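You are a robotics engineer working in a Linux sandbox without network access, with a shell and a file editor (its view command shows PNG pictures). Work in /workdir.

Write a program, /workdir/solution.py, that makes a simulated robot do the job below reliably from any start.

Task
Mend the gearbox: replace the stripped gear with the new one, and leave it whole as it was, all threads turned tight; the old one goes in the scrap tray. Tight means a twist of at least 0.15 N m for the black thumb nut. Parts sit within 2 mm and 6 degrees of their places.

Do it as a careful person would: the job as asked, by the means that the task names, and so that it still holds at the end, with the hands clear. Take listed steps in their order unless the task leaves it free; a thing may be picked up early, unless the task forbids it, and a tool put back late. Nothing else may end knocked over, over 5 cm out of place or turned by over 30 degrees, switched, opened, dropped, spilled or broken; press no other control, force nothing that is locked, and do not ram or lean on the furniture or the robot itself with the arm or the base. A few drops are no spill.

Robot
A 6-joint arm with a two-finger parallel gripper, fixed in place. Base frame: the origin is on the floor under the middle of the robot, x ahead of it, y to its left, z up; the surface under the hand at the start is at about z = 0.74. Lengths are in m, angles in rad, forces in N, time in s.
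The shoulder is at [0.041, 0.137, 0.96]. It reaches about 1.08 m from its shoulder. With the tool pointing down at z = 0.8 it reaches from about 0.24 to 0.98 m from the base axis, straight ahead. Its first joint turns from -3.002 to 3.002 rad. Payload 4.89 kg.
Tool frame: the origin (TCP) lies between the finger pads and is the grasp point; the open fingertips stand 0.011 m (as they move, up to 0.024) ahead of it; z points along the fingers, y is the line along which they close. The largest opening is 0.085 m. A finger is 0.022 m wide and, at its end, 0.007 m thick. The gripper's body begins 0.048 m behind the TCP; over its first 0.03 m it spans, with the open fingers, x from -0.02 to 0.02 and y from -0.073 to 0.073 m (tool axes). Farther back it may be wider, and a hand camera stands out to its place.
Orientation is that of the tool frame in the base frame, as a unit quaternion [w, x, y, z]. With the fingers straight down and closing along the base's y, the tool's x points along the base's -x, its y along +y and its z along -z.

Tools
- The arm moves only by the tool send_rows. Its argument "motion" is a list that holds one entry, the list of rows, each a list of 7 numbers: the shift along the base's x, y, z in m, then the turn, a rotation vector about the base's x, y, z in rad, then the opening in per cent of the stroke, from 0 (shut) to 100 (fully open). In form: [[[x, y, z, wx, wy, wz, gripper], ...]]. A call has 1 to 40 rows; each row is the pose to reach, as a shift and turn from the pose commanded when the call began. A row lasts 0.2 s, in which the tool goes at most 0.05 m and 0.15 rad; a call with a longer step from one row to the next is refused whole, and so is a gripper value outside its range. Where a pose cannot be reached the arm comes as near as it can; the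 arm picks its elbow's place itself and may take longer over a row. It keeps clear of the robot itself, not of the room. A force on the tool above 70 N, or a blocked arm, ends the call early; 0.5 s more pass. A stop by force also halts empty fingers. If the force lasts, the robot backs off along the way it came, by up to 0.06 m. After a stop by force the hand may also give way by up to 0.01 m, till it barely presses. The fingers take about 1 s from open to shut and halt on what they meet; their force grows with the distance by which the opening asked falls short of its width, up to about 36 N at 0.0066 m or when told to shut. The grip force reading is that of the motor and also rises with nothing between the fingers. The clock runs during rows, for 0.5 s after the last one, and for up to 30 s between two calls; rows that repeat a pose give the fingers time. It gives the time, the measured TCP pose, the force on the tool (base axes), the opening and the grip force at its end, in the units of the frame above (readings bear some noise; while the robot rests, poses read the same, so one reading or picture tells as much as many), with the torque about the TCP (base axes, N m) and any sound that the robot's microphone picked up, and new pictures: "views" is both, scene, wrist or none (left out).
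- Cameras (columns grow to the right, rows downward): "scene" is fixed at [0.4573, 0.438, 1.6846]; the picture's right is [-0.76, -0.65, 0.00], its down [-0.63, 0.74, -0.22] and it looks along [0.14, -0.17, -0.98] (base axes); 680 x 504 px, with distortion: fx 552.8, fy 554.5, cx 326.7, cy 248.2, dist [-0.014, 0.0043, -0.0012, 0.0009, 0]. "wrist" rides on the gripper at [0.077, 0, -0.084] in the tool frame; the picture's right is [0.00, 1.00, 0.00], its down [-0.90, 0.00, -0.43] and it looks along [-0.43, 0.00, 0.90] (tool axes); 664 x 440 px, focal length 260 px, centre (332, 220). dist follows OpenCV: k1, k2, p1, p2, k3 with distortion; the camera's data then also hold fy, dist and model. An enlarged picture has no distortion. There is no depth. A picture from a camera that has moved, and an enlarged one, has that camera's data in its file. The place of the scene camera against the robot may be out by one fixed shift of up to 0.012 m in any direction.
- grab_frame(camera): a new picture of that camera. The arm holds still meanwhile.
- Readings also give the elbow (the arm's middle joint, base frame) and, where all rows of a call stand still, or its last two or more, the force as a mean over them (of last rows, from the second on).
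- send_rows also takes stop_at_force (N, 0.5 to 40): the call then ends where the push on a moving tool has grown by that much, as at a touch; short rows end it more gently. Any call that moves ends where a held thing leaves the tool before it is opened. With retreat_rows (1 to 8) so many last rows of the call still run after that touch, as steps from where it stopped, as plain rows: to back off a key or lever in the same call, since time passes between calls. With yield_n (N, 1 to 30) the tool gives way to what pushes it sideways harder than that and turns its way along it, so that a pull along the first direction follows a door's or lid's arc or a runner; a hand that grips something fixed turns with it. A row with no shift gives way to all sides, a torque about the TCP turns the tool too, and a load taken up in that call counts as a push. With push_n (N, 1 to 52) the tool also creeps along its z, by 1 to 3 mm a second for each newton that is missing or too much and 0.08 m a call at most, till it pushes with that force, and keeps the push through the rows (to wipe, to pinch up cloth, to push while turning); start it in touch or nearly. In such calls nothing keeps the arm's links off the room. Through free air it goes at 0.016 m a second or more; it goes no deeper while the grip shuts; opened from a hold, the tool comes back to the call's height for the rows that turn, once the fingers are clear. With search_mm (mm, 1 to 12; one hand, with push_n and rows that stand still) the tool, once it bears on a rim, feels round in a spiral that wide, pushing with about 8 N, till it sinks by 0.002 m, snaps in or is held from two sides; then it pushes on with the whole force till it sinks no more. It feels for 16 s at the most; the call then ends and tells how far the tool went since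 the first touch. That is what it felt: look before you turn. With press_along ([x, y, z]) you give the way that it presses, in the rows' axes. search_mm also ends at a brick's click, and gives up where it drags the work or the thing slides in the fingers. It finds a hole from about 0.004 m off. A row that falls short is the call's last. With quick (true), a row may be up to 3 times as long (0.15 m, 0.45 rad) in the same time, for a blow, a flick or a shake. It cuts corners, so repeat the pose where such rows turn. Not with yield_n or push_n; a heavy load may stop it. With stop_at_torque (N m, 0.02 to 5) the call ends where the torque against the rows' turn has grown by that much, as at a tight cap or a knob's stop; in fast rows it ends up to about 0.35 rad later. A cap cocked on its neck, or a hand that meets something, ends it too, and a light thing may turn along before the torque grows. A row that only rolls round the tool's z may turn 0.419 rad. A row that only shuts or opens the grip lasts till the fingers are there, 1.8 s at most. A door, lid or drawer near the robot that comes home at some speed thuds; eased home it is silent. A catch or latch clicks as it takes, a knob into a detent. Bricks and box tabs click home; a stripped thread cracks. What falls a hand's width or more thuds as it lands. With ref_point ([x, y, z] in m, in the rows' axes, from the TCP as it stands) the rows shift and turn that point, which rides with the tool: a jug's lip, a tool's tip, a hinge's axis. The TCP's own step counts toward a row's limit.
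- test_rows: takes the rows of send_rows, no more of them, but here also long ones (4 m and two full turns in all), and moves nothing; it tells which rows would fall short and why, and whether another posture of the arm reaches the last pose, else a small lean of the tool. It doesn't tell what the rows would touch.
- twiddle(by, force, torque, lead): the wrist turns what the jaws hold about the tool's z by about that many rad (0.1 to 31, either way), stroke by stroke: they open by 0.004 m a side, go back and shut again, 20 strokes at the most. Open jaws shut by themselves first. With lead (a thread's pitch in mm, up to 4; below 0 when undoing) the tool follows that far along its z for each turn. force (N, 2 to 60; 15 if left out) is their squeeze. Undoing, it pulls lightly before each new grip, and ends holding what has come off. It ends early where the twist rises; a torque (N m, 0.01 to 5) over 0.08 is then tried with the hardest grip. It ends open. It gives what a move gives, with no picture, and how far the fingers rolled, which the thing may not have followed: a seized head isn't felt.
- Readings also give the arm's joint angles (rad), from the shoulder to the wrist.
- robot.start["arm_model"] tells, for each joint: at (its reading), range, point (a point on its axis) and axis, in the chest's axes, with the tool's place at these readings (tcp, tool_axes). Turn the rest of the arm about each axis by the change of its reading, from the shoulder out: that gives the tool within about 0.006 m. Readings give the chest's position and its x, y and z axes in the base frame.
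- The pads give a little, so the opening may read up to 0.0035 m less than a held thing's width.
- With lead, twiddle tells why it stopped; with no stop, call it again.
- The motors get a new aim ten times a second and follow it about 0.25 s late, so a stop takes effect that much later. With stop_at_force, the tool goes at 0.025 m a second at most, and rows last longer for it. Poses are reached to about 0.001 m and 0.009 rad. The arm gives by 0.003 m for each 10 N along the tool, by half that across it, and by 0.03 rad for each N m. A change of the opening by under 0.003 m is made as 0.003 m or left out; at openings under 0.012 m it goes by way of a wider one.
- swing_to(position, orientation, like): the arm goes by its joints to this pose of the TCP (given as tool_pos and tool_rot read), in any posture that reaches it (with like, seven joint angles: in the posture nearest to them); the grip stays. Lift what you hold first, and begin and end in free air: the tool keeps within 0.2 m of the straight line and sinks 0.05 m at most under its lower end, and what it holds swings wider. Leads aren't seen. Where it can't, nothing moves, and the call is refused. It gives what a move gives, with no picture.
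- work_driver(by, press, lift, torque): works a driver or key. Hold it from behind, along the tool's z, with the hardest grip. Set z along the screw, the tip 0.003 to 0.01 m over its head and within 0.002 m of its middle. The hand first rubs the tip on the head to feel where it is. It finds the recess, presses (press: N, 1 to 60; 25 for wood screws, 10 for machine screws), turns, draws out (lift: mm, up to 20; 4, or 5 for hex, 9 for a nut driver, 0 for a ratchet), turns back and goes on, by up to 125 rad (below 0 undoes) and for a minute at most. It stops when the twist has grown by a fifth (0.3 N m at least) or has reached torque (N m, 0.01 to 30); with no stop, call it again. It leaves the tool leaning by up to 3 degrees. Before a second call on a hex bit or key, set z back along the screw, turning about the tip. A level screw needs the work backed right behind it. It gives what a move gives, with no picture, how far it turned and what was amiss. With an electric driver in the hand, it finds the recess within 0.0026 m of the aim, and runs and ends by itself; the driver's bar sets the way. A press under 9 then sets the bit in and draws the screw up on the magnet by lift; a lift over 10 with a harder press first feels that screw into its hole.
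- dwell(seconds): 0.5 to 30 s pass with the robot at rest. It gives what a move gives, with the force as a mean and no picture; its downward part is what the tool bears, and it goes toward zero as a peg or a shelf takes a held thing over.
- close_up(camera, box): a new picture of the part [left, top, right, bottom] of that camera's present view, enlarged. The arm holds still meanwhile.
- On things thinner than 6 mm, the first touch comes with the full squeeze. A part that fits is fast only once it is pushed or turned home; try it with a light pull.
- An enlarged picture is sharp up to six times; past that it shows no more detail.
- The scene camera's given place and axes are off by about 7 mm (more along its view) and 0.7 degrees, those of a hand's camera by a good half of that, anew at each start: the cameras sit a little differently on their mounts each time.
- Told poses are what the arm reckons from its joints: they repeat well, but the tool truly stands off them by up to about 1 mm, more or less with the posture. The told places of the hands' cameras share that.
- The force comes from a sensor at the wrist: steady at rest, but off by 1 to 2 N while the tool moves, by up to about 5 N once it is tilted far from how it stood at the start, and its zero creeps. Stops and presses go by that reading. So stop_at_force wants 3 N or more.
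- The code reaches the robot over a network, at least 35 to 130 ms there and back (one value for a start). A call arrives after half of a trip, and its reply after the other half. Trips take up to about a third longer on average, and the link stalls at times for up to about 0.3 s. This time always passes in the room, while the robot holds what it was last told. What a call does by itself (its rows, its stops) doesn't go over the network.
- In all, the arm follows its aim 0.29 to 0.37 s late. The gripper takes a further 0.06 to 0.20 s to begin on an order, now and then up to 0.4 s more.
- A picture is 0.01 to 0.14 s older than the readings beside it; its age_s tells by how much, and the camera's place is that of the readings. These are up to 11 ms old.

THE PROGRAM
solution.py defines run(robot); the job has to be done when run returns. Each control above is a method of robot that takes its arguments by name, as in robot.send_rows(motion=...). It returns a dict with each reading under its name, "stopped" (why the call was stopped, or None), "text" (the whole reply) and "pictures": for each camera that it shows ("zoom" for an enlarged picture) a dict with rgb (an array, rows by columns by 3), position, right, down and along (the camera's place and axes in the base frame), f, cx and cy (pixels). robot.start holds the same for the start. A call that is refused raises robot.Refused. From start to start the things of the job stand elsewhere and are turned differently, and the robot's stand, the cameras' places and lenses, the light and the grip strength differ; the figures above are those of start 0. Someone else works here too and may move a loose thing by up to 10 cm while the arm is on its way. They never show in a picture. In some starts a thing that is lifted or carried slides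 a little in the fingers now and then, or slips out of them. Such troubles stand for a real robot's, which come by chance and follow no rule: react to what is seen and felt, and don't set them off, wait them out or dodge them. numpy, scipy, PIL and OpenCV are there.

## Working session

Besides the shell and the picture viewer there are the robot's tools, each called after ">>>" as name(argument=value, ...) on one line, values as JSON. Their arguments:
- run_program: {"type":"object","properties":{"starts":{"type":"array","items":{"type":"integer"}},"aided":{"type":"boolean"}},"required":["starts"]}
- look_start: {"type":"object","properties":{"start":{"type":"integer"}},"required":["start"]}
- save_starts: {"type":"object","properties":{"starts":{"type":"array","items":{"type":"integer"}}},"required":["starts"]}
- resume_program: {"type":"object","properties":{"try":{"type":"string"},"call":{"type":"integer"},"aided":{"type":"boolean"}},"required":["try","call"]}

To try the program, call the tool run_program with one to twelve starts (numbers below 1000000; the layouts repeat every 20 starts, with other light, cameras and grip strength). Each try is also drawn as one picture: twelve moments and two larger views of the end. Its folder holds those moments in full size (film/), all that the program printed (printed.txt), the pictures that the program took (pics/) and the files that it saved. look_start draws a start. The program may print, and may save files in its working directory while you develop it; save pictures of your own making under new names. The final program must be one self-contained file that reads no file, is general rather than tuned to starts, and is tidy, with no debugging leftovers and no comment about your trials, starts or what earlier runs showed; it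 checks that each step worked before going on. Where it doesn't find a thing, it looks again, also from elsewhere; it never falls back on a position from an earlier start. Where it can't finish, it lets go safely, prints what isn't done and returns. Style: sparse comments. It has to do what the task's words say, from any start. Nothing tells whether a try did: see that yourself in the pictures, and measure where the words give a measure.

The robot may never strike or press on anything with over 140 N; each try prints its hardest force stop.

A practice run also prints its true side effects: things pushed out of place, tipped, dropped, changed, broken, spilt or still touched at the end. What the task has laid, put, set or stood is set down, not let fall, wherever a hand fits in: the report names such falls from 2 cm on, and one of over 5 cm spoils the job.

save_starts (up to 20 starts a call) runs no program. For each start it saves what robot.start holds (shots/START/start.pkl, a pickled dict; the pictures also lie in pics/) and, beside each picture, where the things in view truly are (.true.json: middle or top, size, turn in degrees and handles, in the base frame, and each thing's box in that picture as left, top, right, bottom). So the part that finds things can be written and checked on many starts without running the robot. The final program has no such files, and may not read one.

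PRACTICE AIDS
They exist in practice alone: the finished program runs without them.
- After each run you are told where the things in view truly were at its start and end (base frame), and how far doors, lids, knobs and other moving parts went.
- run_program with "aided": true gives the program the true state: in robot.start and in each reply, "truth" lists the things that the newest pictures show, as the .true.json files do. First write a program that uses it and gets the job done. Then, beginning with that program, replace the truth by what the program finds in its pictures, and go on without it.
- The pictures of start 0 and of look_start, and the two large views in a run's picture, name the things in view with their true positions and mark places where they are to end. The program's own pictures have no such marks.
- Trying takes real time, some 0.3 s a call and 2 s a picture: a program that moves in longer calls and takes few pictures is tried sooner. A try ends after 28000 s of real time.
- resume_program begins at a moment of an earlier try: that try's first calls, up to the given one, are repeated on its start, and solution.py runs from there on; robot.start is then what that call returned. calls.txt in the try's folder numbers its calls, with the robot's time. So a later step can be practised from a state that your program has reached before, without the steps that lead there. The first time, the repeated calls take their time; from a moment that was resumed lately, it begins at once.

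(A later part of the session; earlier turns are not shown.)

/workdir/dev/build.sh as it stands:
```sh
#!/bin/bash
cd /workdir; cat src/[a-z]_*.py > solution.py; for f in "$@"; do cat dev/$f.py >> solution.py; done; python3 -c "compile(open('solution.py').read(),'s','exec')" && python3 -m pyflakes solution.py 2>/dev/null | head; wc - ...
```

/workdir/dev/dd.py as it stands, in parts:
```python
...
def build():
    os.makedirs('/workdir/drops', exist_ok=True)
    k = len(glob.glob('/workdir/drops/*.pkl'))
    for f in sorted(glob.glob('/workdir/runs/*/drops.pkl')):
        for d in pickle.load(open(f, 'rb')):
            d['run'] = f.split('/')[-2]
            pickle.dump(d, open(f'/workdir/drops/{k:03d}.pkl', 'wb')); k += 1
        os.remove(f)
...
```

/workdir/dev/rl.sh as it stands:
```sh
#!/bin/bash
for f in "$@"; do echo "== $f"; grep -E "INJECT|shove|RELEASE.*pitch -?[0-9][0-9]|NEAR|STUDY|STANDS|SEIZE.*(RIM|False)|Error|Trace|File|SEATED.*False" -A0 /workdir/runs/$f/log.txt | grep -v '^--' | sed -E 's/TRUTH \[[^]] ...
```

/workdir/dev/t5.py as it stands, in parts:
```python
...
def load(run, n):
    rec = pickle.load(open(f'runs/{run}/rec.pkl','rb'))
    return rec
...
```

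>>> run_program(starts=[45,67,72,26,63,64], aided=true)

```text
start 45: the program ran to its end; ended at 1373 s after 715 calls; force stops 0; side effects: none; picture: runs/026_start45/film.png
truly, at the start (base frame, m): new gear middle [0.657, 0.083, 0.757], turned -90.0 degrees; blue gear middle [0.617, 0.34, 0.806], turned -90.0 degrees; red drum gear middle [0.617, 0.304, 0.813], turned -90.0 degrees; top bar middle [0.617, 0.35, 0.824], turned -90.0 degrees; black thumb nut middle [0.617, 0.44, 0.834], turned -90.0 degrees; black thumb nut middle [0.617, 0.26, 0.834], turned -90.0 degrees; stripped gear middle [0.618, 0.377, 0.799], turned -90.0 degrees; scrap top [0.598, 0.526, 0.753], turned -7.0 degrees; scrap tray middle [0.598, 0.526, 0.759], turned -7.0 degrees; motor pinion middle [0.617, 0.413, 0.794], turned to -0.0 degrees (shut 0.0, open 360.0)
truly, at the end (base frame, m): new gear middle [0.618, 0.377, 0.799], turned -90.0 degrees; blue gear middle [0.617, 0.34, 0.806], turned -160.0 degrees; red drum gear middle [0.617, 0.304, 0.813], turned -174.0 degrees; top bar middle [0.618, 0.351, 0.824], turned -90.0 degrees; black thumb nut middle [0.618, 0.44, 0.834], turned 99.0 degrees; black thumb nut middle [0.617, 0.26, 0.834], turned -174.0 degrees; stripped gear middle [0.596, 0.527, 0.761], turned 162.0 degrees; scrap top [0.597, 0.527, 0.753], turned -7.0 degrees; gearbox frame middle [0.617, 0.35, 0.793], turned -90.0 degrees; gearbox project board middle [0.632, 0.35, 0.75], turned -90.0 degrees; gearbox leaflet middle [0.9, 0.35, 0.873], turned -90.0 degrees; scrap tray middle [0.597, 0.527, 0.759], turned -7.0 degrees
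truly, parts that move: motor pinion turns from 0 (shut) to 360 (open) degrees: -0 at the start, -0 to -0 on the way, 0 at the end
The nut at the drum end slipped out of the fingers.
The nut at the motor end slipped out of the fingers.
The red gear slipped out of the fingers.
The red gear slipped out of the fingers.
The blue gear slipped out of the fingers.
The stripped gear slipped out of the fingers.
The top bar slipped out of the fingers.
The nut at the drum end is tight at 0.31 N m after 6.0 turns.
The nut at the motor end is tight at 0.31 N m after 6.0 turns.
The gearbox is mended.

start 67: the program ran to its end; ended at 1382 s after 720 calls; force stops 0; side effects: none; picture: runs/026_start67/film.png
truly, at the start (base frame, m): new gear middle [0.569, 0.148, 0.757], turned 31.0 degrees; blue gear middle [0.617, 0.34, 0.806], turned -90.0 degrees; red drum gear middle [0.617, 0.303, 0.813], turned -90.0 degrees; top bar middle [0.617, 0.35, 0.824], turned -90.0 degrees; black thumb nut middle [0.617, 0.44, 0.834], turned -90.0 degrees; black thumb nut middle [0.617, 0.26, 0.834], turned -90.0 degrees; stripped gear middle [0.618, 0.376, 0.799], turned -90.0 degrees; scrap top [0.642, 0.595, 0.753], turned -90.0 degrees
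truly, at the end (base frame, m): new gear middle [0.617, 0.377, 0.799], turned 21.0 degrees; blue gear middle [0.617, 0.341, 0.806], turned 158.0 degrees; red drum gear middle [0.617, 0.304, 0.813], turned -89.0 degrees; top bar middle [0.618, 0.351, 0.824], turned -90.0 degrees; black thumb nut middle [0.617, 0.441, 0.834], turned 166.0 degrees; black thumb nut middle [0.617, 0.261, 0.834], turned 94.0 degrees; stripped gear middle [0.645, 0.594, 0.761], turned -87.0 degrees; scrap top [0.642, 0.595, 0.753], turned -90.0 degrees; motor pinion middle [0.617, 0.414, 0.794], turned to -0.0 degrees (shut 0.0, open 360.0); gearbox frame middle [0.617, 0.351, 0.793], turned -90.0 degrees; gearbox project board middle [0.632, 0.35, 0.75], turned -90.0 degrees; gearbox leaflet middle [0.9, 0.35, 0.873], turned -90.0 degrees; scrap tray middle [0.642, 0.595, 0.759], turned -90.0 degrees
truly, parts that move: motor pinion turns from 0 (shut) to 360 (open) degrees: -0 at the start, -0 to -0 on the way, -0 at the end
The nut at the drum end slipped out of the fingers.
The nut at the motor end slipped out of the fingers.
The nut at the motor end slipped out of the fingers.
The blue gear slipped out of the fingers.
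The nut at the drum end is tight at 0.33 N m after 6.0 turns.
The nut at the motor end is tight at 0.34 N m after 6.0 turns.
The gearbox is mended.

start 72: the program ran to its end; ended at 1180 s after 628 calls; force stops 0; side effects: none; picture: runs/026_start72/film.png
truly, at the start (base frame, m): new gear middle [0.587, 0.08, 0.757], turned 91.0 degrees; blue gear middle [0.617, 0.29, 0.806], turned -90.0 degrees; red drum gear middle [0.617, 0.253, 0.813], turned -90.0 degrees; top bar middle [0.617, 0.3, 0.824], turned -90.0 degrees; black thumb nut middle [0.617, 0.39, 0.834], turned -90.0 degrees; black thumb nut middle [0.617, 0.21, 0.834], turned -90.0 degrees; stripped gear middle [0.618, 0.326, 0.799], turned -90.0 degrees; scrap top [0.642, 0.545, 0.753], turned -90.0 degrees; motor pinion middle [0.617, 0.363, 0.794], turned to -0.0 degrees (shut 0.0, open 360.0)
truly, at the end (base frame, m): new gear middle [0.618, 0.327, 0.799], turned -21.0 degrees; blue gear middle [0.618, 0.29, 0.806], turned -89.0 degrees; red drum gear middle [0.618, 0.254, 0.813], turned -77.0 degrees; top bar middle [0.618, 0.3, 0.824], turned -90.0 degrees; black thumb nut middle [0.618, 0.39, 0.834], turned -120.0 degrees; black thumb nut middle [0.618, 0.21, 0.834], turned 72.0 degrees; stripped gear middle [0.644, 0.545, 0.761], turned -88.0 degrees; scrap top [0.642, 0.545, 0.753], turned -90.0 degrees; motor pinion middle [0.618, 0.363, 0.794], turned to -0.0 degrees (shut 0.0, open 360.0); gearbox frame middle [0.618, 0.3, 0.793], turned -90.0 degrees; gearbox project board middle [0.632, 0.3, 0.75], turned -90.0 degrees; gearbox leaflet middle [0.907, 0.298, 0.873], turned -91.0 degrees; scrap tray middle [0.642, 0.545, 0.759], turned -90.0 degrees
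truly, parts that move: motor pinion turns from 0 (shut) to 360 (open) degrees: -0 at the start, -0 to -0 on the way, -0 at the end
The stripped gear slipped out of the fingers.
The stripped gear slipped out of the fingers.
The new gear slipped out of the fingers.
The nut at the drum end slipped out of the fingers.
The nut at the drum end is tight at 0.32 N m after 6.0 turns.
The nut at the motor end is tight at 0.31 N m after 6.0 turns.
The gearbox is mended.

start 26: the program ran to its end; ended at 1487 s after 778 calls; force stops 0; side effects: none; picture: runs/026_start26/film.png
truly, at the start (base frame, m): new gear middle [0.667, 0.165, 0.757], turned -139.0 degrees; blue gear middle [0.617, 0.44, 0.806], turned -90.0 degrees; red drum gear middle [0.617, 0.403, 0.813], turned -90.0 degrees; top bar middle [0.617, 0.45, 0.824], turned -90.0 degrees; black thumb nut middle [0.617, 0.54, 0.834], turned -90.0 degrees; black thumb nut middle [0.617, 0.36, 0.834], turned -90.0 degrees; stripped gear middle [0.618, 0.476, 0.799], turned -90.0 degrees; scrap top [0.642, 0.695, 0.753], turned -90.0 degrees
truly, at the end (base frame, m): new gear middle [0.617, 0.476, 0.799], turned -132.0 degrees; blue gear middle [0.617, 0.44, 0.806], turned -88.0 degrees; red drum gear middle [0.617, 0.404, 0.813], turned -77.0 degrees; top bar middle [0.617, 0.45, 0.824], turned -90.0 degrees; black thumb nut middle [0.617, 0.54, 0.834], turned -106.0 degrees; black thumb nut middle [0.617, 0.36, 0.834], turned 2.0 degrees; stripped gear middle [0.642, 0.692, 0.761], turned -167.0 degrees; scrap top [0.642, 0.695, 0.753], turned -90.0 degrees; motor pinion middle [0.617, 0.513, 0.794], turned to -0.0 degrees (shut 0.0, open 360.0); gearbox frame middle [0.617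, 0.45, 0.793], turned -90.0 degrees; gearbox project board middle [0.632, 0.45, 0.75], turned -90.0 degrees; gearbox leaflet middle [0.9, 0.45, 0.873], turned -90.0 degrees; scrap tray middle [0.642, 0.695, 0.759], turned -90.0 degrees
truly, parts that move: motor pinion turns from 0 (shut) to 360 (open) degrees: -0 at the start, -0 to -0 on the way, -0 at the end
The nut at the drum end slipped out of the fingers.
The nut at the motor end slipped out of the fingers.
The nut at the motor end slipped out of the fingers.
The stripped gear slipped out of the fingers.
The stripped gear slipped out of the fingers.
The top bar slipped out of the fingers.
The nut at the drum end is tight at 0.31 N m after 6.0 turns.
The nut at the motor end is tight at 0.39 N m after 6.0 turns.
The gearbox is mended.

start 63: the program ran to its end; ended at 1096 s after 518 calls; force stops 0; side effects: none; picture: runs/026_start63/film.png
truly, at the start (base frame, m): new gear middle [0.617, 0.191, 0.757], turned -30.0 degrees; blue gear middle [0.617, 0.34, 0.806], turned -90.0 degrees; red drum gear middle [0.617, 0.303, 0.813], turned -90.0 degrees; top bar middle [0.617, 0.35, 0.824], turned -90.0 degrees; black thumb nut middle [0.617, 0.44, 0.834], turned -90.0 degrees; black thumb nut middle [0.617, 0.26, 0.834], turned -90.0 degrees; stripped gear middle [0.618, 0.376, 0.799], turned -90.0 degrees; scrap top [0.644, 0.536, 0.753], turned -158.0 degrees
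truly, at the end (base frame, m): new gear middle [0.617, 0.191, 0.757], turned -30.0 degrees; blue gear middle [0.617, 0.34, 0.806], turned -91.0 degrees; red drum gear middle [0.617, 0.304, 0.813], turned -89.0 degrees; top bar middle [0.563, 0.346, 0.761], turned -89.0 degrees; black thumb nut middle [0.508, 0.501, 0.756], turned -80.0 degrees; black thumb nut middle [0.507, 0.201, 0.756], turned -67.0 degrees; stripped gear middle [0.619, 0.377, 0.799], turned -90.0 degrees; scrap top [0.644, 0.536, 0.753], turned -158.0 degrees; motor pinion middle [0.617, 0.413, 0.794], turned to 0.8 degrees (shut 0.0, open 360.0); gearbox frame middle [0.617, 0.35, 0.793], turned -90.0 degrees; gearbox project board middle [0.632, 0.35, 0.75], turned -90.0 degrees; scrap tray middle [0.644, 0.536, 0.759], turned -158.0 degrees; gearbox leaflet middle [0.9, 0.35, 0.873], turned -90.0 degrees
truly, parts that move: motor pinion turns from 0 (shut) to 360 (open) degrees: -0 at the start, -0 to 0.8 on the way, 0.8 at the end
The nut at the drum end slipped out of the fingers.
The top bar slipped out of the fingers.
Stopped: the top bar is not in sight. Not done: take off the top bar; take off the red gear; take off the blue gear; put the stripped gear in the scrap tray; fit the new gear; fit the blue gear; fit the red gear; fit the top bar; screw on and tighten the nut at the drum end; screw on and tighten the nut at the motor end; check the work.

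start 64: the program ran to its end; ended at 800 s after 417 calls; force stops 0; side effects: none; picture: runs/026_start64/film.png
truly, at the start (base frame, m): new gear middle [0.596, 0.175, 0.757], turned 103.0 degrees; blue gear middle [0.617, 0.39, 0.806], turned -90.0 degrees; red drum gear middle [0.617, 0.353, 0.813], turned -90.0 degrees; top bar middle [0.617, 0.4, 0.824], turned -90.0 degrees; black thumb nut middle [0.617, 0.49, 0.834], turned -90.0 degrees; black thumb nut middle [0.617, 0.31, 0.834], turned -90.0 degrees; stripped gear middle [0.618, 0.426, 0.799], turned -90.0 degrees; scrap top [0.642, 0.645, 0.753], turned -90.0 degrees; motor pinion middle [0.617, 0.463, 0.794], turned to -0.0 degrees (shut 0.0, open 360.0); gearbox frame middle [0.617, 0.4, 0.793], turned -90.0 degrees; gearbox project board middle [0.632, 0.4, 0.75], turned -90.0 degrees
truly, at the end (base frame, m): new gear middle [0.61, 0.427, 0.828], turned 91.0 degrees; blue gear middle [0.602, 0.367, 0.783], turned 26.0 degrees; red drum gear middle [0.725, 0.272, 0.757], turned 180.0 degrees; top bar middle [0.528, 0.393, 0.76], turned -89.0 degrees; black thumb nut middle [0.507, 0.55, 0.756], turned -104.0 degrees; black thumb nut middle [0.507, 0.25, 0.756], turned -94.0 degrees; stripped gear middle [0.644, 0.644, 0.761], turned -125.0 degrees; scrap top [0.642, 0.645, 0.753], turned -90.0 degrees; motor pinion middle [0.617, 0.463, 0.794], turned to -0.9 degrees (shut 0.0, open 360.0); gearbox frame middle [0.617, 0.4, 0.793], turned -90.0 degrees; gearbox project board middle [0.632, 0.4, 0.75], turned -90.0 degrees; gearbox leaflet middle [0.907, 0.416, 0.873], turned -90.0 degrees; scrap tray middle [0.642, 0.645, 0.759], turned -90.0 degrees
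truly, parts that move: motor pinion turns from 0 (shut) to 360 (open) degrees: -0 at the start, -0.9 to -0 on the way, -0.9 at the end
The stripped gear slipped out of the fingers.
The red gear slipped out of the fingers.
Stopped: the red gear does not go home. Not done: fit the red gear; fit the top bar; screw on and tighten the nut at the drum end; screw on and tighten the nut at the motor end; check the work.
```

```bash
cd /workdir; dev/rl.sh 026_start63 026_start64; grep -n "INJECT red" -B8 -A120 runs/026_start64/log.txt | cut -c1-230 | grep -v "close_up" | head -150
```

```text
== 026_start63
[56 109s] INJECT nut taking off 0.61
[66 123s] NEAR nut 1.71 tilt 1 guess off 47 T tilt 0 err [-0.2, 0.4, 1.2]
[74 134s] NEAR nut 1.88 tilt 0 guess off 0 T tilt 0 err [-0.6, 0.4, 0.6]
[76 137s] STUDY nut at [128, -68, 1] tilt 0
[76 137s] STANDS True
[142 272s] INJECT top bar taking off 0.27
[152 285s] NEAR top bar 0.77 tilt 3 guess off 47 T tilt 90 err [9.7, 0.8, 9.3]
[160 305s] NEAR top bar 0.80 tilt 138 guess off 12 T tilt 90 err [23.2, 4.1, 5.8]
[170 328s] NEAR top bar 0.33 tilt 12 guess off 16 T tilt 90 err [54.6, -118.6, -17.1]
[178 347s] NEAR top bar 0.71 tilt 149 guess off 23 T tilt 90 err [-112.8, -252.4, -14.8]
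[186 366s] NEAR top bar 0.71 tilt 154 guess off 4 T tilt 90 err [-112.4, -248.7, -12.7]
[196 389s] NEAR top bar 0.69 tilt 149 guess off 33 T tilt 90 err [-112.8, -287.6, -14.5]
[204 407s] NEAR top bar 0.69 tilt 143 guess off 26 T tilt 90 err [-111.9, -261.2, -11.3]
[214 431s] NEAR top bar 0.67 tilt 149 guess off 29 T tilt 90 err [-112.5, 294.5, -11.3]
[222 450s] NEAR top bar 0.69 tilt 154 guess off 18 T tilt 90 err [-113.1, 276.1, -9.9]
[232 473s] NEAR top bar 0.47 tilt 128 guess off 5 T tilt 90 err [86.1, 6.1, 6.7]
[240 492s] NEAR top bar 0.24 tilt 4 guess off 24 T tilt 90 err [54.3, -118.8, -8.1]
[248 504s] NEAR top bar 0.27 tilt 21 guess off 44 T tilt 90 err [28.3, 68.6, 5.4]
[260 524s] NEAR top bar 0.28 tilt 24 guess off 25 T tilt 90 err [71.3, -106.5, -5.3]
[268 534s] NEAR top bar 0.66 tilt 154 guess off 30 T tilt 90 err [204.2, -366.0, -10.3]
[276 554s] NEAR top bar 0.69 tilt 152 guess off 39 T tilt 90 err [164.9, -367.5, -9.7]
[284 574s] NEAR top bar 0.70 tilt 148 guess off 25 T tilt 90 err [139.8, -367.4, -14.4]
[292 593s] NEAR top bar 0.69 tilt 147 guess off 13 T tilt 90 err [127.3, -367.3, -14.6]
[302 618s] NEAR top bar 0.57 tilt 135 guess off 10 T tilt 90 err [22.5, 4.2, 5.9]
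[310 638s] NEAR top bar -0.15 tilt 174 guess off 31 T tilt 90 err [71.5, 96.7, -4.3]
[318 650s] NEAR top bar 0.44 tilt 127 guess off 34 T tilt 90 err [21.6, 2.6, 6.6]
[320 663s] STUDY top bar at [0, -32, 20] tilt 138
[320 663s] STANDS False
[320 663s] >> shove top bar
[333 686s] NEAR top bar 0.58 tilt 135 guess off 40 T tilt 90 err [22.8, 2.6, 6.2]
[343 708s] NEAR top bar 0.59 tilt 134 guess off 8 T tilt 90 err [22.5, 4.7, 6.6]
[351 728s] NEAR top bar 0.32 tilt 12 guess off 15 T tilt 90 err [54.3, -118.9, -14.4]
[359 745s] NEAR top bar 0.70 tilt 148 guess off 18 T tilt 90 err [-112.8, -256.5, -14.8]
[369 767s] NEAR top bar 0.67 tilt 147 guess off 33 T tilt 90 err [-112.4, -287.2, -11.7]
[377 786s] NEAR top bar 0.70 tilt 146 guess off 35 T tilt 90 err [-111.9, -252.6, -11.9]
[387 810s] NEAR top bar 0.67 tilt 146 guess off 21 T tilt 90 err [-112.7, 305.7, -8.8]
[395 828s] NEAR top bar 0.69 tilt 153 guess off 26 T tilt 90 err [-112.8, 280.1, -9.9]
[403 847s] NEAR top bar 0.70 tilt 148 guess off 19 T tilt 90 err [-112.6, 260.6, -9.2]
[413 869s] NEAR top bar 0.46 tilt 129 guess off 5 T tilt 90 err [86.0, 5.8, 6.5]
[421 887s] NEAR top bar 0.25 tilt 15 guess off 9 T tilt 90 err [69.8, -103.2, -3.1]
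[429 899s] NEAR top bar 0.36 tilt 152 guess off 46 T tilt 90 err [24.7, 66.9, 3.4]
[439 921s] NEAR top bar 0.67 tilt 148 guess off 27 T tilt 90 err [-16.8, -365.5, -8.3]
[447 940s] NEAR top bar 0.68 tilt 151 guess off 21 T tilt 90 err [4.4, -367.3, -15.3]
[455 959s] NEAR top bar 0.68 tilt 154 guess off 1 T tilt 90 err [4.7, -367.7, -9.9]
[465 982s] NEAR top bar 0.30 tilt 32 guess off 25 T tilt 90 err [67.5, -105.9, -8.2]
[473 992s] NEAR top bar 0.68 tilt 155 guess off 43 T tilt 90 err [188.3, -367.9, -9.8]
[481 1010s] NEAR top bar 0.68 tilt 147 guess off 28 T tilt 90 err [160.2, -366.9, -13.2]
[489 1029s] NEAR top bar 0.70 tilt 155 guess off 30 T tilt 90 err [130.5, -367.7, -10.3]
[497 1048s] NEAR top bar 0.69 tilt 157 guess off 2 T tilt 90 err [132.6, -368.1, -10.9]
[507 1072s] NEAR top bar -0.14 tilt 7 guess off 31 T tilt 90 err [71.6, 96.6, -2.6]
[515 1084s] NEAR top bar 0.43 tilt 165 guess off 30 T tilt 90 err [24.9, 5.9, 1.0]
Traceback (most recent call last):
  File "solution.py", line 1650, in g
  File "solution.py", line 1625, in g
  File "solution.py", line 1402, in take_off
  File "solution.py", line 1227, in move
  File "solution.py", line 1625, in g
  File "solution.py", line 1120, in pick
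  File "solution.py", line 1381, in recover
  File "solution.py", line 1625, in g
  File "solution.py", line 1273, in study
== 026_start64
[167 330s] INJECT stripped gear taking off 0.07
[177 344s] NEAR stripped gear 1.79 tilt 177 guess off 21 T tilt 177 err [1.5, -0.4, 0.4]
[185 356s] NEAR stripped gear 1.81 tilt 176 guess off 0 T tilt 177 err [1.3, -0.4, 0.5]
[187 362s] STUDY stripped gear at [-31, -65, 19] tilt 176
[195 372s] NEAR stripped gear 1.82 tilt 177 guess off 0 T tilt 177 err [1.6, -0.4, 0.4]
[197 377s] STUDY stripped gear at [-31, -65, 18] tilt 177
[197 377s] STANDS False
[201 392s] SEIZE stripped gear RIM True yaw -83 pitch -2 roll 0 at [-31, -65, 30] width 0.0552
[214 418s] NEAR stripped gear 1.86 tilt 179 guess off 2 T tilt 180 err [-0.8, -1.9, 0.0]
[216 423s] STUDY stripped gear at [263, 70, 16] tilt 179
[216 423s] STANDS False
[221 441s] SEIZE stripped gear RIM True yaw -180 pitch 66 roll -0 at [275, 70, 19] width 0.0547
[227 456s] RELEASE yaw 180 pitch -50 roll -0 at [212, 110, 35]
[237 471s] NEAR stripped gear 1.88 tilt 1 guess off 14 T tilt 0 err [-0.1, 1.3, -0.8]
[239 476s] STUDY stripped gear at [209, 110, -1] tilt 1
[239 476s] STANDS True
[301 592s] INJECT red gear fitting 0.98
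[311 608s] NEAR red gear 1.37 tilt 0 guess off 47 T tilt 0 err [0.0, 0.4, -0.3]
[319 631s] NEAR red gear 1.76 tilt 0 guess off 0 T tilt 0 err [-0.3, 0.4, -0.4]
[321 637s] STUDY red gear at [-13, 40, 12] tilt 0
[321 637s] STANDS False
[325 652s] SEIZE red gear RIM True yaw -86 pitch 0 roll 0 at [-13, 45, 33] width 0.0552
[338 678s] NEAR red gear 2.09 tilt 0 guess off 1 T tilt 0 err [-0.0, -0.2, -0.2]
[340 684s] STUDY red gear at [261, 69, 0] tilt 0
[340 684s] STANDS True
Traceback (most recent call last):
  File "solution.py", line 1650, in g
  File "solution.py", line 1625, in g
  File "solution.py", line 1467, in install
  File "solution.py", line 1228, in move
  File "solution.py", line 1625, in g
  File "solution.py", line 1463, in seat
[412 793s] RELEASE yaw 27 pitch 23 roll 0 at [121, 104, 23]
431-[297 578s] RECOG red gear lying 0.85 moved [-0.3, 0.1, 0.0, 0.0, 0.0, 2.0] tilt 0 yaw -78.4 TRUTH [0.724, 0.35, 0.757] yaw -79.0 tilt 0 err [0.3, 0.1, 0.0]
432-[298 579s]   rows 1 [0.0, 0.4, 0.1] 0.0 81 {} -> [0.7244, 0.3497, 0.8837] [0.0, 0.9, -0.3] 0.0 0.0691 -1.346  
433-[299 584s]   rows 23 [-0.0, 0.1, -113.9] 0.0 81 {'stop_at_force': 8} -> [0.7246, 0.3496, 0.77] [0.1, 0.0, 0.7] 0.02 0.0691 -1.346  
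434-[300 587s]   rows 1 [0.0, 0.0, 0.0] 0.0 0 {} -> [0.7247, 0.3496, 0.7702] [0.2, 0.2, 0.9] 0.02 0.0552 -1.346  
435-[300 587s] >> lift red gear
436-[301 592s]   rows 23 [0.0, 0.0, 114.0] 0.0 0 {'stop_at_force': 12} -> [0.7243, 0.3495, 0.8838] [0.3, 0.3, -1.3] -0.02 0.0552 -1.346  
437-[301 592s] SEIZE red gear  True yaw 5 pitch 0 roll 0 at [50, 107, 21] width 0.0552
438-[301 592s] >> seat red gear
439:[301 592s] INJECT red gear fitting 0.98
440-[302 598s]   rows 19 [-107.5, 37.9, 0.1] -0.08 0 {} -> [0.6169, 0.3882, 0.8843] [0.9, -0.7, -0.2] 0.01 0.0 -1.166  
441-[303 599s]   rows 1 [0.0, 0.0, 0.0] 0.0 0 {} -> [0.6169, 0.3882, 0.8843] [0.9, -0.6, 0.0] 0.02 0.0 -1.166  
442-[303 599s] >> pick red gear
443-[304 600s]   rows 3 [-0.2, 1.0, 20.0] -0.01 100 {} -> [0.6163, 0.389, 0.9043] [0.6, 0.6, -0.8] -0.01 0.0816 -1.155  
445-[306 602s]   rows 6 [0.1, -0.1, -0.1] -1.57 100 {'quick': True} -> [0.6168, 0.3888, 0.9043] [0.3, 0.1, -0.2] 0.0 0.0851 0.419  
447-[308 604s]   rows 6 [-0.0, -0.0, -0.1] -1.57 100 {'quick': True} -> [0.6166, 0.3889, 0.9043] [0.3, 0.6, -0.3] 0.0 0.0851 1.99  
449-[310 608s]   rows 14 [0.0, -0.0, -0.1] 4.71 100 {'quick': True} -> [0.6169, 0.389, 0.9036] [0.3, 0.2, -0.3] 0.01 0.0851 -2.721  
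451-[311 608s] NEAR red gear 1.37 tilt 0 guess off 47 TRUTH [0.657, 0.412, 0.769] yaw -113.0 tilt 0 err [0.0, 0.4, -0.3]
452-[312 624s]   rows 6 [40.3, 23.6, 0.1] -1.57 100 {'quick': True} -> [0.6565, 0.4127, 0.904] [-0.3, -0.4, 0.1] 0.0 0.0851 -1.141  
454-[314 626s]   rows 6 [0.2, -0.1, 0.0] -1.57 100 {'quick': True} -> [0.6572, 0.4124, 0.9043] [0.8, 0.4, -0.3] 0.0 0.0851 0.428  
456-[316 628s]   rows 6 [-0.1, 0.0, -0.1] -1.57 100 {'quick': True} -> [0.6571, 0.4124, 0.9042] [0.4, 0.2, 0.1] 0.01 0.0851 1.995  
458-[318 631s]   rows 14 [-0.0, 0.0, -0.1] 4.71 100 {'quick': True} -> [0.6569, 0.4125, 0.9038] [0.8, 0.2, 0.3] 0.0 0.0851 -2.714  
460-[319 631s] NEAR red gear 1.76 tilt 0 guess off 0 TRUTH [0.657, 0.412, 0.769] yaw -113.0 tilt 0 err [-0.3, 0.4, -0.4]
461-[320 637s]   rows 9 [-28.7, -34.1, 125.1] -3.14 100 {'quick': True} -> [0.6281, 0.379, 1.0284] [0.7, 0.6, -1.1] -0.01 0.0851 0.403  
463-[321 637s] STUDY red gear at [-13, 40, 12] tilt 0
464-[321 637s] STANDS False
465-[322 639s]   rows 4 [33.5, 34.2, -144.8] 0.09 81 {} -> [0.6618, 0.4127, 0.884] [0.5, -0.6, -0.1] 0.01 0.0691 0.337  
466-[323 644s]   rows 21 [-0.0, 0.0, -102.5] 0.0 81 {'stop_at_force': 8} -> [0.6619, 0.4125, 0.7817] [0.9, 0.5, -0.4] 0.02 0.0691 0.337  
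467-[324 647s]   rows 1 [0.0, 0.0, 0.0] 0.0 0 {} -> [0.6619, 0.4126, 0.7819] [0.8, 0.3, -0.3] 0.02 0.0552 0.337  
468-[324 647s] >> lift red gear
469-[325 652s]   rows 24 [0.0, 0.0, 116.0] 0.0 0 {'stop_at_force': 12} -> [0.6623, 0.4121, 0.8978] [0.2, 0.4, -1.2] 0.0 0.0552 0.335  
470-[325 652s] SEIZE red gear RIM True yaw -86 pitch 0 roll 0 at [-13, 45, 33] width 0.0552
471-[325 652s] >> lay_down red gear
472-[326 656s]   rows 12 [24.2, -279.9, -0.1] -1.66 0 {} -> [0.6862, 0.1322, 0.8975] [0.6, 0.5, -0.6] 0.0 0.0552 1.571  
473-[327 662s]   rows 24 [-0.0, 0.1, -115.1] -0.0 0 {'stop_at_force': 7} -> [0.6861, 0.1328, 0.7825] [0.0, 0.5, 0.5] 0.01 0.0552 1.578  
474-[328 664s]   rows 10 [0.0, -0.0, -18.0] 0.0 0 {'stop_at_force': 4} -> [0.6864, 0.133, 0.776] [0.5, 0.6, 0.8] 0.01 0.0552 1.578 stopped in row 7: the force on the tool changed by as much as was asked; the commanded pose now lie
475-[328 664s] LOWER height 5.6 off [0.3 0.3] yaw -0
476-[329 665s]   rows 1 [0.0, 0.0, 0.0] 0.0 81 {} -> [0.6864, 0.133, 0.776] [0.5, 0.6, 0.4] 0.01 0.0696 1.578  
477-[329 665s] RELEASE yaw 179 pitch 0 roll -0 at [267, 69, 27]
478-[330 668s]   rows 9 [0.0, 0.0, 108.0] 0.0 81 {} -> [0.6858, 0.133, 0.8837] [0.2, 0.7, -1.0] -0.01 0.0696 1.578  
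479-[331 671s]   rows 10 [0.5, 5.4, 20.1] 3.14 100 {'quick': True} -> [0.6867, 0.138, 0.9038] [0.8, -0.2, -1.1] -0.02 0.0851 -1.557  
481-[333 673s]   rows 6 [-0.0, 0.1, 0.1] -1.57 100 {'quick': True} -> [0.6867, 0.1381, 0.904] [0.0, 0.4, -0.6] -0.01 0.0851 0.016  
483-[335 675s]   rows 6 [-0.0, 0.0, 0.0] -1.57 100 {'quick': True} -> [0.6868, 0.138, 0.904] [0.7, -0.1, -0.2] -0.01 0.0851 1.583  
485-[337 678s]   rows 13 [-5.7, 0.1, 0.0] 4.38 100 {'quick': True} -> [0.681, 0.1381, 0.9039] [0.4, -0.2, 0.6] 0.0 0.0851 -2.8  
487-[338 678s] NEAR red gear 2.09 tilt 0 guess off 1 TRUTH [0.686, 0.139, 0.757] yaw 152.0 tilt 0 err [-0.0, -0.2, -0.2]
488-[339 684s]   rows 9 [-52.7, 240.1, 125.0] -2.81 100 {'quick': True} -> [0.6281, 0.3785, 1.0294] [0.5, -1.0, 0.0] -0.02 0.0851 0.401  
490-[340 684s] STUDY red gear at [261, 69, 0] tilt 0
491-[340 684s] STANDS True
492-[341 687s]   rows 10 [57.7, -239.5, -145.1] 1.57 81 {'quick': True} -> [0.6855, 0.1386, 0.8837] [0.2, 0.7, -0.3] 0.01 0.0691 -1.559  
494-[342 687s] RECOG red gear lying 0.85 moved [-0.0, 0.1, 0.0, 0.0, 0.0, -1.4] tilt 0 yaw -14.2 TRUTH [0.686, 0.139, 0.757] yaw 152.0 tilt 0 err [-0.1, -0.0, 0.0]
495-[343 688s]   rows 1 [0.1, 0.2, 0.1] -0.0 81 {} -> [0.6855, 0.1387, 0.8837] [-0.1, 0.8, -0.1] 0.01 0.0691 -1.557  
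496-[344 694s]   rows 23 [0.1, 0.1, -113.9] -0.0 81 {'stop_at_force': 8} -> [0.6861, 0.1388, 0.77] [0.2, 0.2, 0.1] 0.03 0.0691 -1.557  
497-[345 696s]   rows 1 [0.0, 0.0, 0.0] 0.0 0 {} -> [0.6862, 0.1388, 0.7703] [0.2, 0.3, 0.1] 0.03 0.0552 -1.557  
498-[345 696s] >> lift red gear
499-[346 701s]   rows 23 [0.0, 0.0, 114.0] 0.0 0 {'stop_at_force': 12} -> [0.6857, 0.1393, 0.8838] [0.9, 0.3, -0.6] 0.0 0.0552 -1.557  
500-[346 701s] SEIZE red gear  True yaw -0 pitch 0 roll 0 at [261, 69, 21] width 0.0552
501-[346 701s] >> seat red gear
502-[347 704s]   rows 9 [-69.0, 248.7, 0.1] 0.01 0 {} -> [0.6165, 0.3878, 0.8843] [0.1, -0.4, -0.4] -0.01 0.0552 -1.164  
504-[348 704s] RECOG red gear held 0.86 moved [0.3, -0.3, 0.2, -4.3, -1.2, -2.0] tilt 4 yaw -13.8 TRUTH [0.617, 0.388, 0.871] yaw 152.0 tilt 0 err [-0.5, -0.2, 0.2]
505-[348 704s] MEASURE_GRIP [0.1, 0.0, -21.1, 1.7, -5.5, 1326.4]
507-[349 704s] SURVEY [616.67, 399.91, np.float64(-1568.8)]
508-[350 705s]   rows 1 [0.0, -34.3, -0.1] -0.12 0 {} -> [0.6172, 0.3536, 0.8843] [0.7, 0.7, -0.2] 0.0 0.0552 -1.094  
509-[351 708s]   rows 7 [-0.1, -0.0, -33.0] -0.0 0 {'stop_at_force': 7} -> [0.617, 0.3531, 0.8567] [0.0, -0.1, -0.2] 0.0 0.0552 -1.096 stopped in row 7: the force on the tool changed by as much as was asked; the commanded pose now
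510-[351 708s] LOWER height 30.6 off [ 0.2 -0.3] yaw 1
511-[352 709s]   rows 3 [0.0, 0.0, 27.3] 0.0 0 {} -> [0.6171, 0.3533, 0.884] [0.8, 0.0, -0.6] 0.0 0.0552 -1.096  
512-[353 710s]   rows 3 [-0.2, 34.5, -0.0] 0.12 0 {} -> [0.6164, 0.3878, 0.8843] [0.4, 0.0, -0.7] 0.0 0.0552 -1.164  
514-[354 710s] RECOG red gear held 0.9 moved [-0.1, 0.3, 0.2, 95.1, 23.8, 0.5] tilt 98 yaw -13.7 TRUTH [0.617, 0.388, 0.871] yaw 152.0 tilt 6 err [-0.6, -0.8, 0.4]
515-[354 710s] MEASURE_GRIP [-0.2, 0.0, -20.9, 66.6, 77.8, 1326.1]
517-[355 710s] SURVEY [616.71, 399.52, np.float64(-1568.9)]
518-[356 712s]   rows 2 [0.0, -33.0, -0.1] 0.12 0 {} -> [0.6168, 0.3551, 0.8841] [0.5, 0.4, -0.7] -0.01 0.0552 -1.299  
519-[357 714s]   rows 7 [-0.1, -0.1, -33.2] -0.0 0 {'stop_at_force': 7} -> [0.6167, 0.3541, 0.855] [0.5, 0.1, 0.1] 0.0 0.0552 -1.299 stopped in row 7: the force on the tool changed by as much as was asked; the commanded pose now l
520-[357 714s] LOWER height 29.2 off [ 0.1 -0.7] yaw 0
521-[358 716s]   rows 3 [0.0, 0.0, 29.0] 0.0 0 {} -> [0.6169, 0.3546, 0.8838] [0.9, 0.3, -0.5] -0.02 0.0552 -1.299  
522-[359 717s]   rows 4 [0.0, 32.7, 0.1] -0.12 0 {} -> [0.617, 0.3878, 0.8842] [0.4, 0.0, 0.2] -0.01 0.0552 -1.159  
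524-[360 717s] RECOG red gear held 0.92 moved [-0.0, 0.1, 0.3, 83.4, 20.9, 1.4] tilt 181 yaw -13.8 TRUTH [0.617, 0.387, 0.871] yaw 153.0 tilt 11 err [0.0, -0.4, 0.5]
525-[360 717s] MEASURE_GRIP [-0.3, 0.0, -20.6, 123.5, 150.8, 1324.9]
527-[361 717s] SURVEY [616.91, 399.89, np.float64(-1568.9)]
528-[362 718s]   rows 1 [0.4, -30.8, -0.1] -0.04 0 {} -> [0.6174, 0.3572, 0.884] [0.3, 0.9, -0.6] 0.0 0.0552 -1.166  
529-[363 720s]   rows 2 [-0.1, -0.1, 0.0] -0.0 0 {} -> [0.6169, 0.3569, 0.8844] [0.8, 0.0, -0.5] -0.03 0.0552 -1.1  
530-[364 722s]   rows 7 [0.1, -0.0, -33.8] 0.0 0 {'stop_at_force': 7} -> [0.6168, 0.3563, 0.8561] [1.1, 0.6, -1.1] -0.02 0.0552 -1.101 stopped in row 7: the force on the tool changed by as much as was asked; the commanded pose now
531-[364 722s] LOWER height 30.8 off [-0.4 -0.5] yaw 2
532-[365 723s]   rows 3 [0.0, 0.0, 27.9] 0.0 0 {} -> [0.6172, 0.3566, 0.8846] [1.2, 0.3, -1.0] -0.03 0.0552 -1.101  
533-[366 724s]   rows 2 [-0.0, 0.1, -0.2] -0.0 0 {} -> [0.6176, 0.3571, 0.8846] [0.7, -0.6, -0.4] 0.01 0.0552 -1.168  
534-[367 726s]   rows 3 [-0.4, 31.0, -0.2] 0.04 0 {} -> [0.6162, 0.3875, 0.8838] [0.8, 0.0, -0.4] 0.0 0.0552 -1.159  
536-[368 726s] RECOG red gear held 0.88 moved [-0.1, 0.4, -0.2, 177.1, 43.9, 0.6] tilt 362 yaw -13.1 TRUTH [0.617, 0.386, 0.87] yaw 154.0 tilt 22 err [-0.9, -0.6, 0.6]
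537-[368 726s] MEASURE_GRIP [-0.7, 0.0, -20.7, 244.6, 305.5, 1314.2]
539-[369 726s] SURVEY [616.62, 399.72, np.float64(-1568.7)]
540-[370 727s]   rows 1 [-0.2, -27.9, 0.1] 0.04 0 {} -> [0.6161, 0.36, 0.8846] [0.3, 0.5, -0.8] -0.01 0.0552 -1.244  
541-[371 729s]   rows 3 [0.1, -0.0, -0.2] -0.0 0 {} -> [0.6169, 0.3597, 0.8845] [0.4, -0.4, -0.1] -0.01 0.0552 -1.094  
542-[372 731s]   rows 7 [-0.1, 0.1, -34.5] -0.0 0 {'stop_at_force': 7} -> [0.6165, 0.3599, 0.8497] [1.1, 0.5, 0.3] -0.04 0.0552 -1.094  
543-[373 734s]   rows 16 [-0.0, 0.0, -31.0] -0.0 0 {'stop_at_force': 4} -> [0.6168, 0.3598, 0.8313] [1.1, -0.1, 1.7] -0.03 0.0552 -1.094 stopped in row 12: the force on the tool changed by as much as was asked; the commanded pose 
544-[373 734s] LOWER height 6.7 off [ 0.3 -0.1] yaw -2
545-[374 736s]   rows 5 [0.0, 0.0, 0.0] 0.0 0 {'push_n': 8} -> [0.6165, 0.3597, 0.831] [1.4, 1.0, 7.3] -0.02 0.0552 -1.096  
546-[375 737s]   rows 5 [0.0, 0.0, 53.0] 0.0 0 {} -> [0.6162, 0.3585, 0.8811] [1.0, 0.1, -0.7] -0.05 0.0552 -1.1  
547-[376 739s]   rows 3 [0.3, 1.2, 2.9] -0.0 0 {} -> [0.6167, 0.3602, 0.8844] [0.5, -0.8, -0.4] -0.01 0.0552 -1.239  
548-[377 740s]   rows 3 [0.1, 27.9, -0.1] -0.04 0 {} -> [0.6174, 0.3879, 0.8833] [1.0, -0.5, -0.6] 0.01 0.0552 -1.162  
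550-[378 740s] RECOG red gear held 0.9 moved [-0.0, 0.0, -0.1, 11.3, 2.5, 0.3] tilt 372 yaw -12.8 TRUTH [0.618, 0.386, 0.869] yaw 154.0 tilt 22 err [-0.6, -0.3, 1.0]
551-[378 740s] MEASURE_GRIP [-0.8, 0.0, -20.8, 252.5, 315.1, 1313.4]
553-[379 740s] SURVEY [616.8, 399.69, np.float64(-1569.0)]
554-[380 742s]   rows 1 [-0.8, -27.8, 0.2] 0.12 0 {} -> [0.6162, 0.36, 0.8841] [0.3, 0.5, -1.0] 0.0 0.0552 -1.318  
555-[381 743s]   rows 3 [-0.0, 0.0, -0.0] -0.0 0 {} -> [0.6161, 0.3603, 0.8839] [0.9, -0.2, -0.4] -0.04 0.0552 -1.168  
556-[382 745s]   rows 7 [-0.0, -0.1, -34.4] 0.0 0 {'stop_at_force': 7} -> [0.6162, 0.3601, 0.85] [1.2, 0.5, 0.1] -0.04 0.0552 -1.168  
557-[383 748s]   rows 16 [-0.0, -0.0, -31.1] 0.0 0 {'stop_at_force': 4} -> [0.6165, 0.3601, 0.8313] [1.6, 0.0, 1.8] -0.06 0.0552 -1.168 stopped in row 12: the force on the tool changed by as much as was asked; the commanded pose n
558-[383 748s] LOWER height 6.7 off [0.4 0.1] yaw -1
559-[384 750s]   rows 5 [0.0, 0.0, 0.0] 0.0 0 {'push_n': 8} -> [0.6164, 0.3599, 0.831] [-0.8, 2.1, 7.5] -0.06 0.0552 -1.169  
```

View /workdir/runs/026_start64/film.png

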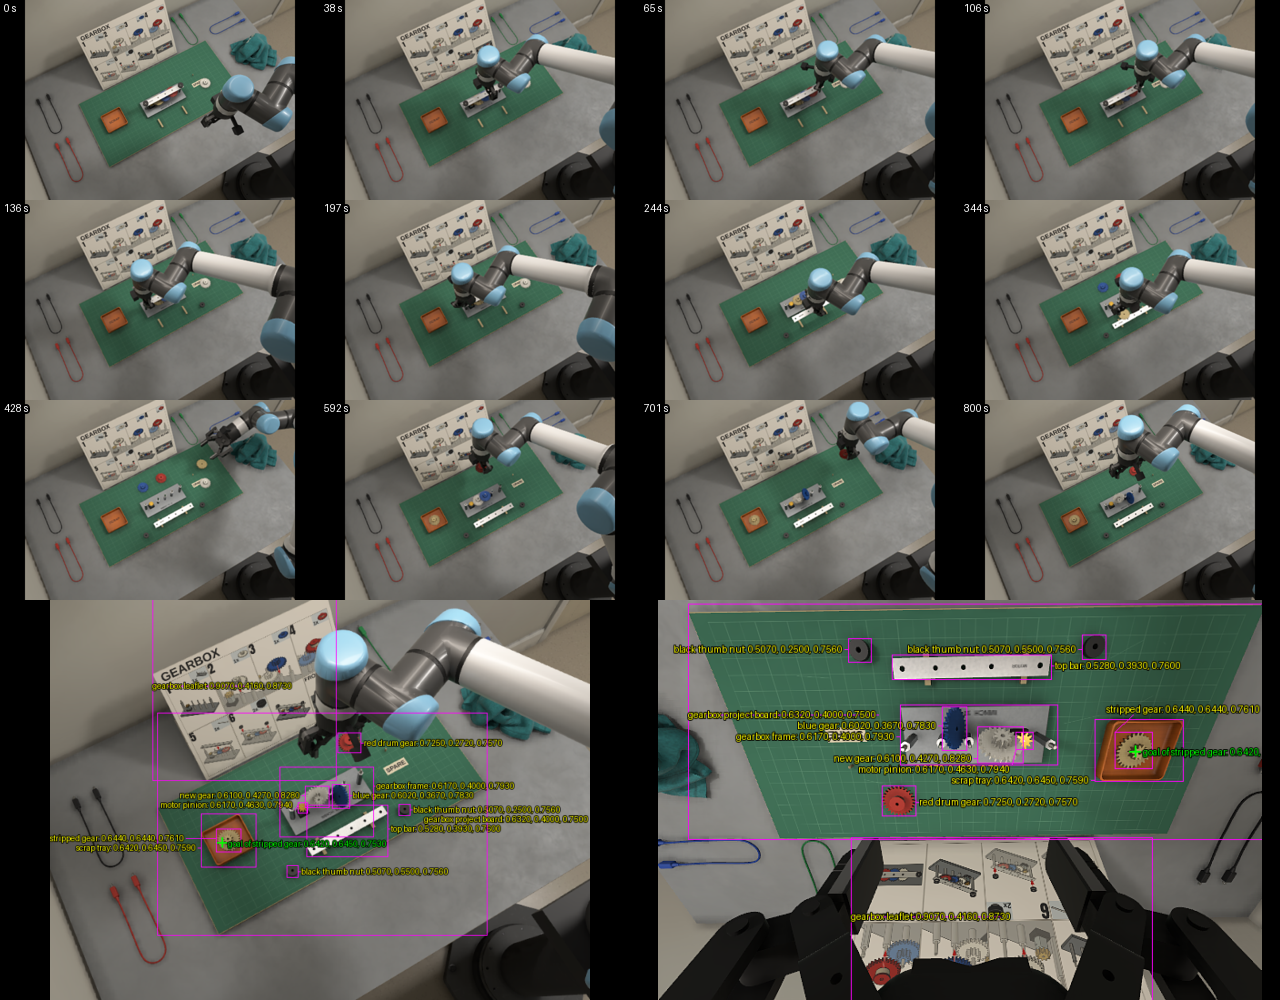

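```bash
cd /workdir && ls dev runs/026_start64 && cat dev/lib.py && ls runs/026_start64/pics | head -5 && ls runs/026_start64/pics | wc -l && sed -n 295,306p runs/026_start64/calls.txt | cut -c1-150
```

```text
dev:
base.py
build.sh
c1.py
dd.py
drop.py
e1.py
e2.py
e3.py
e4.py
e5.py
e6.py
e7.py
e8.py
ed.py
fallback1.txt
hook.py
inj.sh
inject.py
lib.py
m.py
probe.py
rl.sh
s1.py
s2.py
s3.py
s4.py
slips.py
src_v1
t1.py
t2.py
t3.py
t4.py
t5.py
t6.py
t7.py
t8.py
t9.py

runs/026_start64:
calls.txt
film
film.png
log.txt
pics
printed.txt
rec.pkl
solution.py
import pickle, glob, json, sys, os, time
DEBUG = False
for f in sorted(glob.glob('/workdir/src/[a-z]_*.py')):
    exec(compile(open(f).read(), f, 'exec'))
def overlay(pic, items, k=1):
    im = cv2.resize(np.nan_to_num(pic.rgb, nan=128)[..., ::-1].clip(0,255).astype(np.uint8), None, fx=k, fy=k, interpolation=cv2.INTER_CUBIC)
    for shape, pose in items:
        for o in shape.outlines(pose, pic):
            for u, v in pic.project(pose(o.points)):
                if abs(u) < 1e4 and abs(v) < 1e4: cv2.circle(im, (int(((u + .5) * k - .5) * 8), int(((v + .5) * k - .5) * 8)), 8, (0, 255, 255), -1, cv2.LINE_AA, 3)
    return im
def montage(ims, cols, name='/tmp/m.png'):
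    h=max(i.shape[0] for i in ims); w=max(i.shape[1] for i in ims)
    ims=[cv2.copyMakeBorder(i,0,h-i.shape[0],0,w-i.shape[1],cv2.BORDER_CONSTANT) for i in ims]
    while len(ims)%cols: ims.append(np.zeros_like(ims[0]))
    cv2.imwrite(name,np.vstack([np.hstack(ims[i:i+cols]) for i in range(0,len(ims),cols)]))
def six(p): return np.r_[p.pos * 1e3, Rotation.from_matrix(p.rot).as_rotvec() * 1e3].round(1)
np.set_printoptions(suppress=True, precision=2, linewidth=170)
def shot(run, n):
    rec = pickle.load(open(f'/workdir/runs/{run}/rec.pkl','rb'))
    fs = sorted(glob.glob(f'/workdir/runs/{run}/pics/*_zoom.png'), key=lambda f: int(f.split('/')[-1].split('_')[0]))
    return cv2.imread(fs[sum(r[0] == 'close_up' for r in rec[:n]) - 1])
import re, ast
def state(run):
    rec = pickle.load(open(f'/workdir/runs/{run}/rec.pkl','rb'))
    fs = sorted(glob.glob(f'/workdir/runs/{run}/pics/*_zoom.png'), key=lambda f: int(f.split('/')[-1].split('_')[0]))
    cal = [l for l in open(f'/workdir/runs/{run}/log.txt') if 'CALIBRATE' in l][-1]
    c, f, _ = ast.literal_eval(cal.split('CALIBRATE')[1].strip())
    P = lambda v: Pose(np.array(v[:3]) / 1e3, turn(np.array(v[3:]) / 1e3))
    class Rb:
        start = pickle.load(open('/workdir/shots/0/start.pkl', 'rb'))
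        def close_up(s, **k):
            d = dict(rec[s.n - 1][2]['pictures']['zoom']); d['rgb'] = cv2.imread(fs[sum(r[0] == 'close_up' for r in rec[:s.n]) - 1])[..., ::-1]
            return {'pictures': {'zoom': d}}
    r = Rb(); job = Job(r); job.frame = P(f); job.board = job.frame * Pose.flat([0, 0.015, 0]); job.eye.correction = P(c)
    job.rests = job.frame * Pose.flat([0, -0.092, 0])
    def pic(n):
        assert rec[n - 1][0] == 'close_up'
        r.n = n; job.arm.reply = [o for a, k, o in rec[:n] if a == 'send_rows'][-1]; job.arm.aim = job.arm.pose
        return job.eye.look()
    return job, pic, rec
000_scene.json
000_scene.png
000_wrist.json
000_wrist.png
001_scene.json
208
295 576.1 s close_up
296 578.0 s send_rows
297 578.1 s close_up
298 579.2 s send_rows
299 584.5 s send_rows
300 586.8 s send_rows
301 592.2 s send_rows
302 597.7 s send_rows
303 598.7 s send_rows
304 600.1 s send_rows
305 600.2 s close_up
306 602.2 s send_rows
```

```bash
cd /workdir && cat > dev/replay.py <<'EOF'

import glob as _glob
class Replay:
    def __init__(s, robot, run, count):
        s.robot, s.count, s.n, s.pic = robot, count, 0, 0
        s.rec = pickle.load(open(f'/workdir/runs/{run}/rec.pkl', 'rb'))
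        s.start = pickle.load(open(f'/workdir/shots/{run.split("start")[1]}/start.pkl', 'rb'))
        s.files = sorted(_glob.glob(f'/workdir/runs/{run}/pics/*.png'), key=lambda f: int(f.split('/')[-1].split('_')[0]))[2:]
        s.Refused = robot.Refused if robot else ValueError
    def __getattr__(s, name):
        def call(**kw):
            if s.n >= s.count:
                if not s.robot: raise KeyboardInterrupt
                return getattr(s.robot, name)(**kw)
            was, _, o = s.rec[s.n]; s.n += 1
            assert was == name, (s.n, was, name)
            o = dict(o)
            if o.get('pictures'):
                o['pictures'] = {c: dict(p, rgb=cv2.imread(s.files[s.pic])[..., ::-1].copy()) for c, p in o['pictures'].items()}; s.pic += 1
            return o
        return call
_run2 = run
def run(robot): _run2(Replay(robot, *__R__))
EOF
cat > dev/res.sh <<'EOF'
#!/bin/bash
cd /workdir; dev/build.sh hook replay; sed -i "s/__R__/('$1', $2)/" solution.py
EOF
chmod +x dev/res.sh; ls shots | tr '\n' ' '; grep -n "INJECT" runs/020_start65/log.txt; ls runs/020_start65
```

```text
0 1 10 11 12 13 14 15 16 17 18 19 2 3 4 5 6 7 8 9 148:[116 227s] INJECT top bar taking off 0.7
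230:[176 356s] INJECT top bar fitting 0.98
279:[207 417s] INJECT top bar fitting 0.49
398:[289 560s] INJECT top bar taking off 0.3
479:[344 680s] INJECT top bar fitting 1.0
587:[419 822s] INJECT top bar taking off 0.3
calls.txt
film
film.png
log.txt
pics
printed.txt
rec.pkl
solution.py
```

>>> save_starts(starts=[63,64,65])

```text
shots/63: start.pkl, pics/000_scene.true.json, pics/000_wrist.true.json
shots/64: start.pkl, pics/000_scene.true.json, pics/000_wrist.true.json
shots/65: start.pkl, pics/000_scene.true.json, pics/000_wrist.true.json
```

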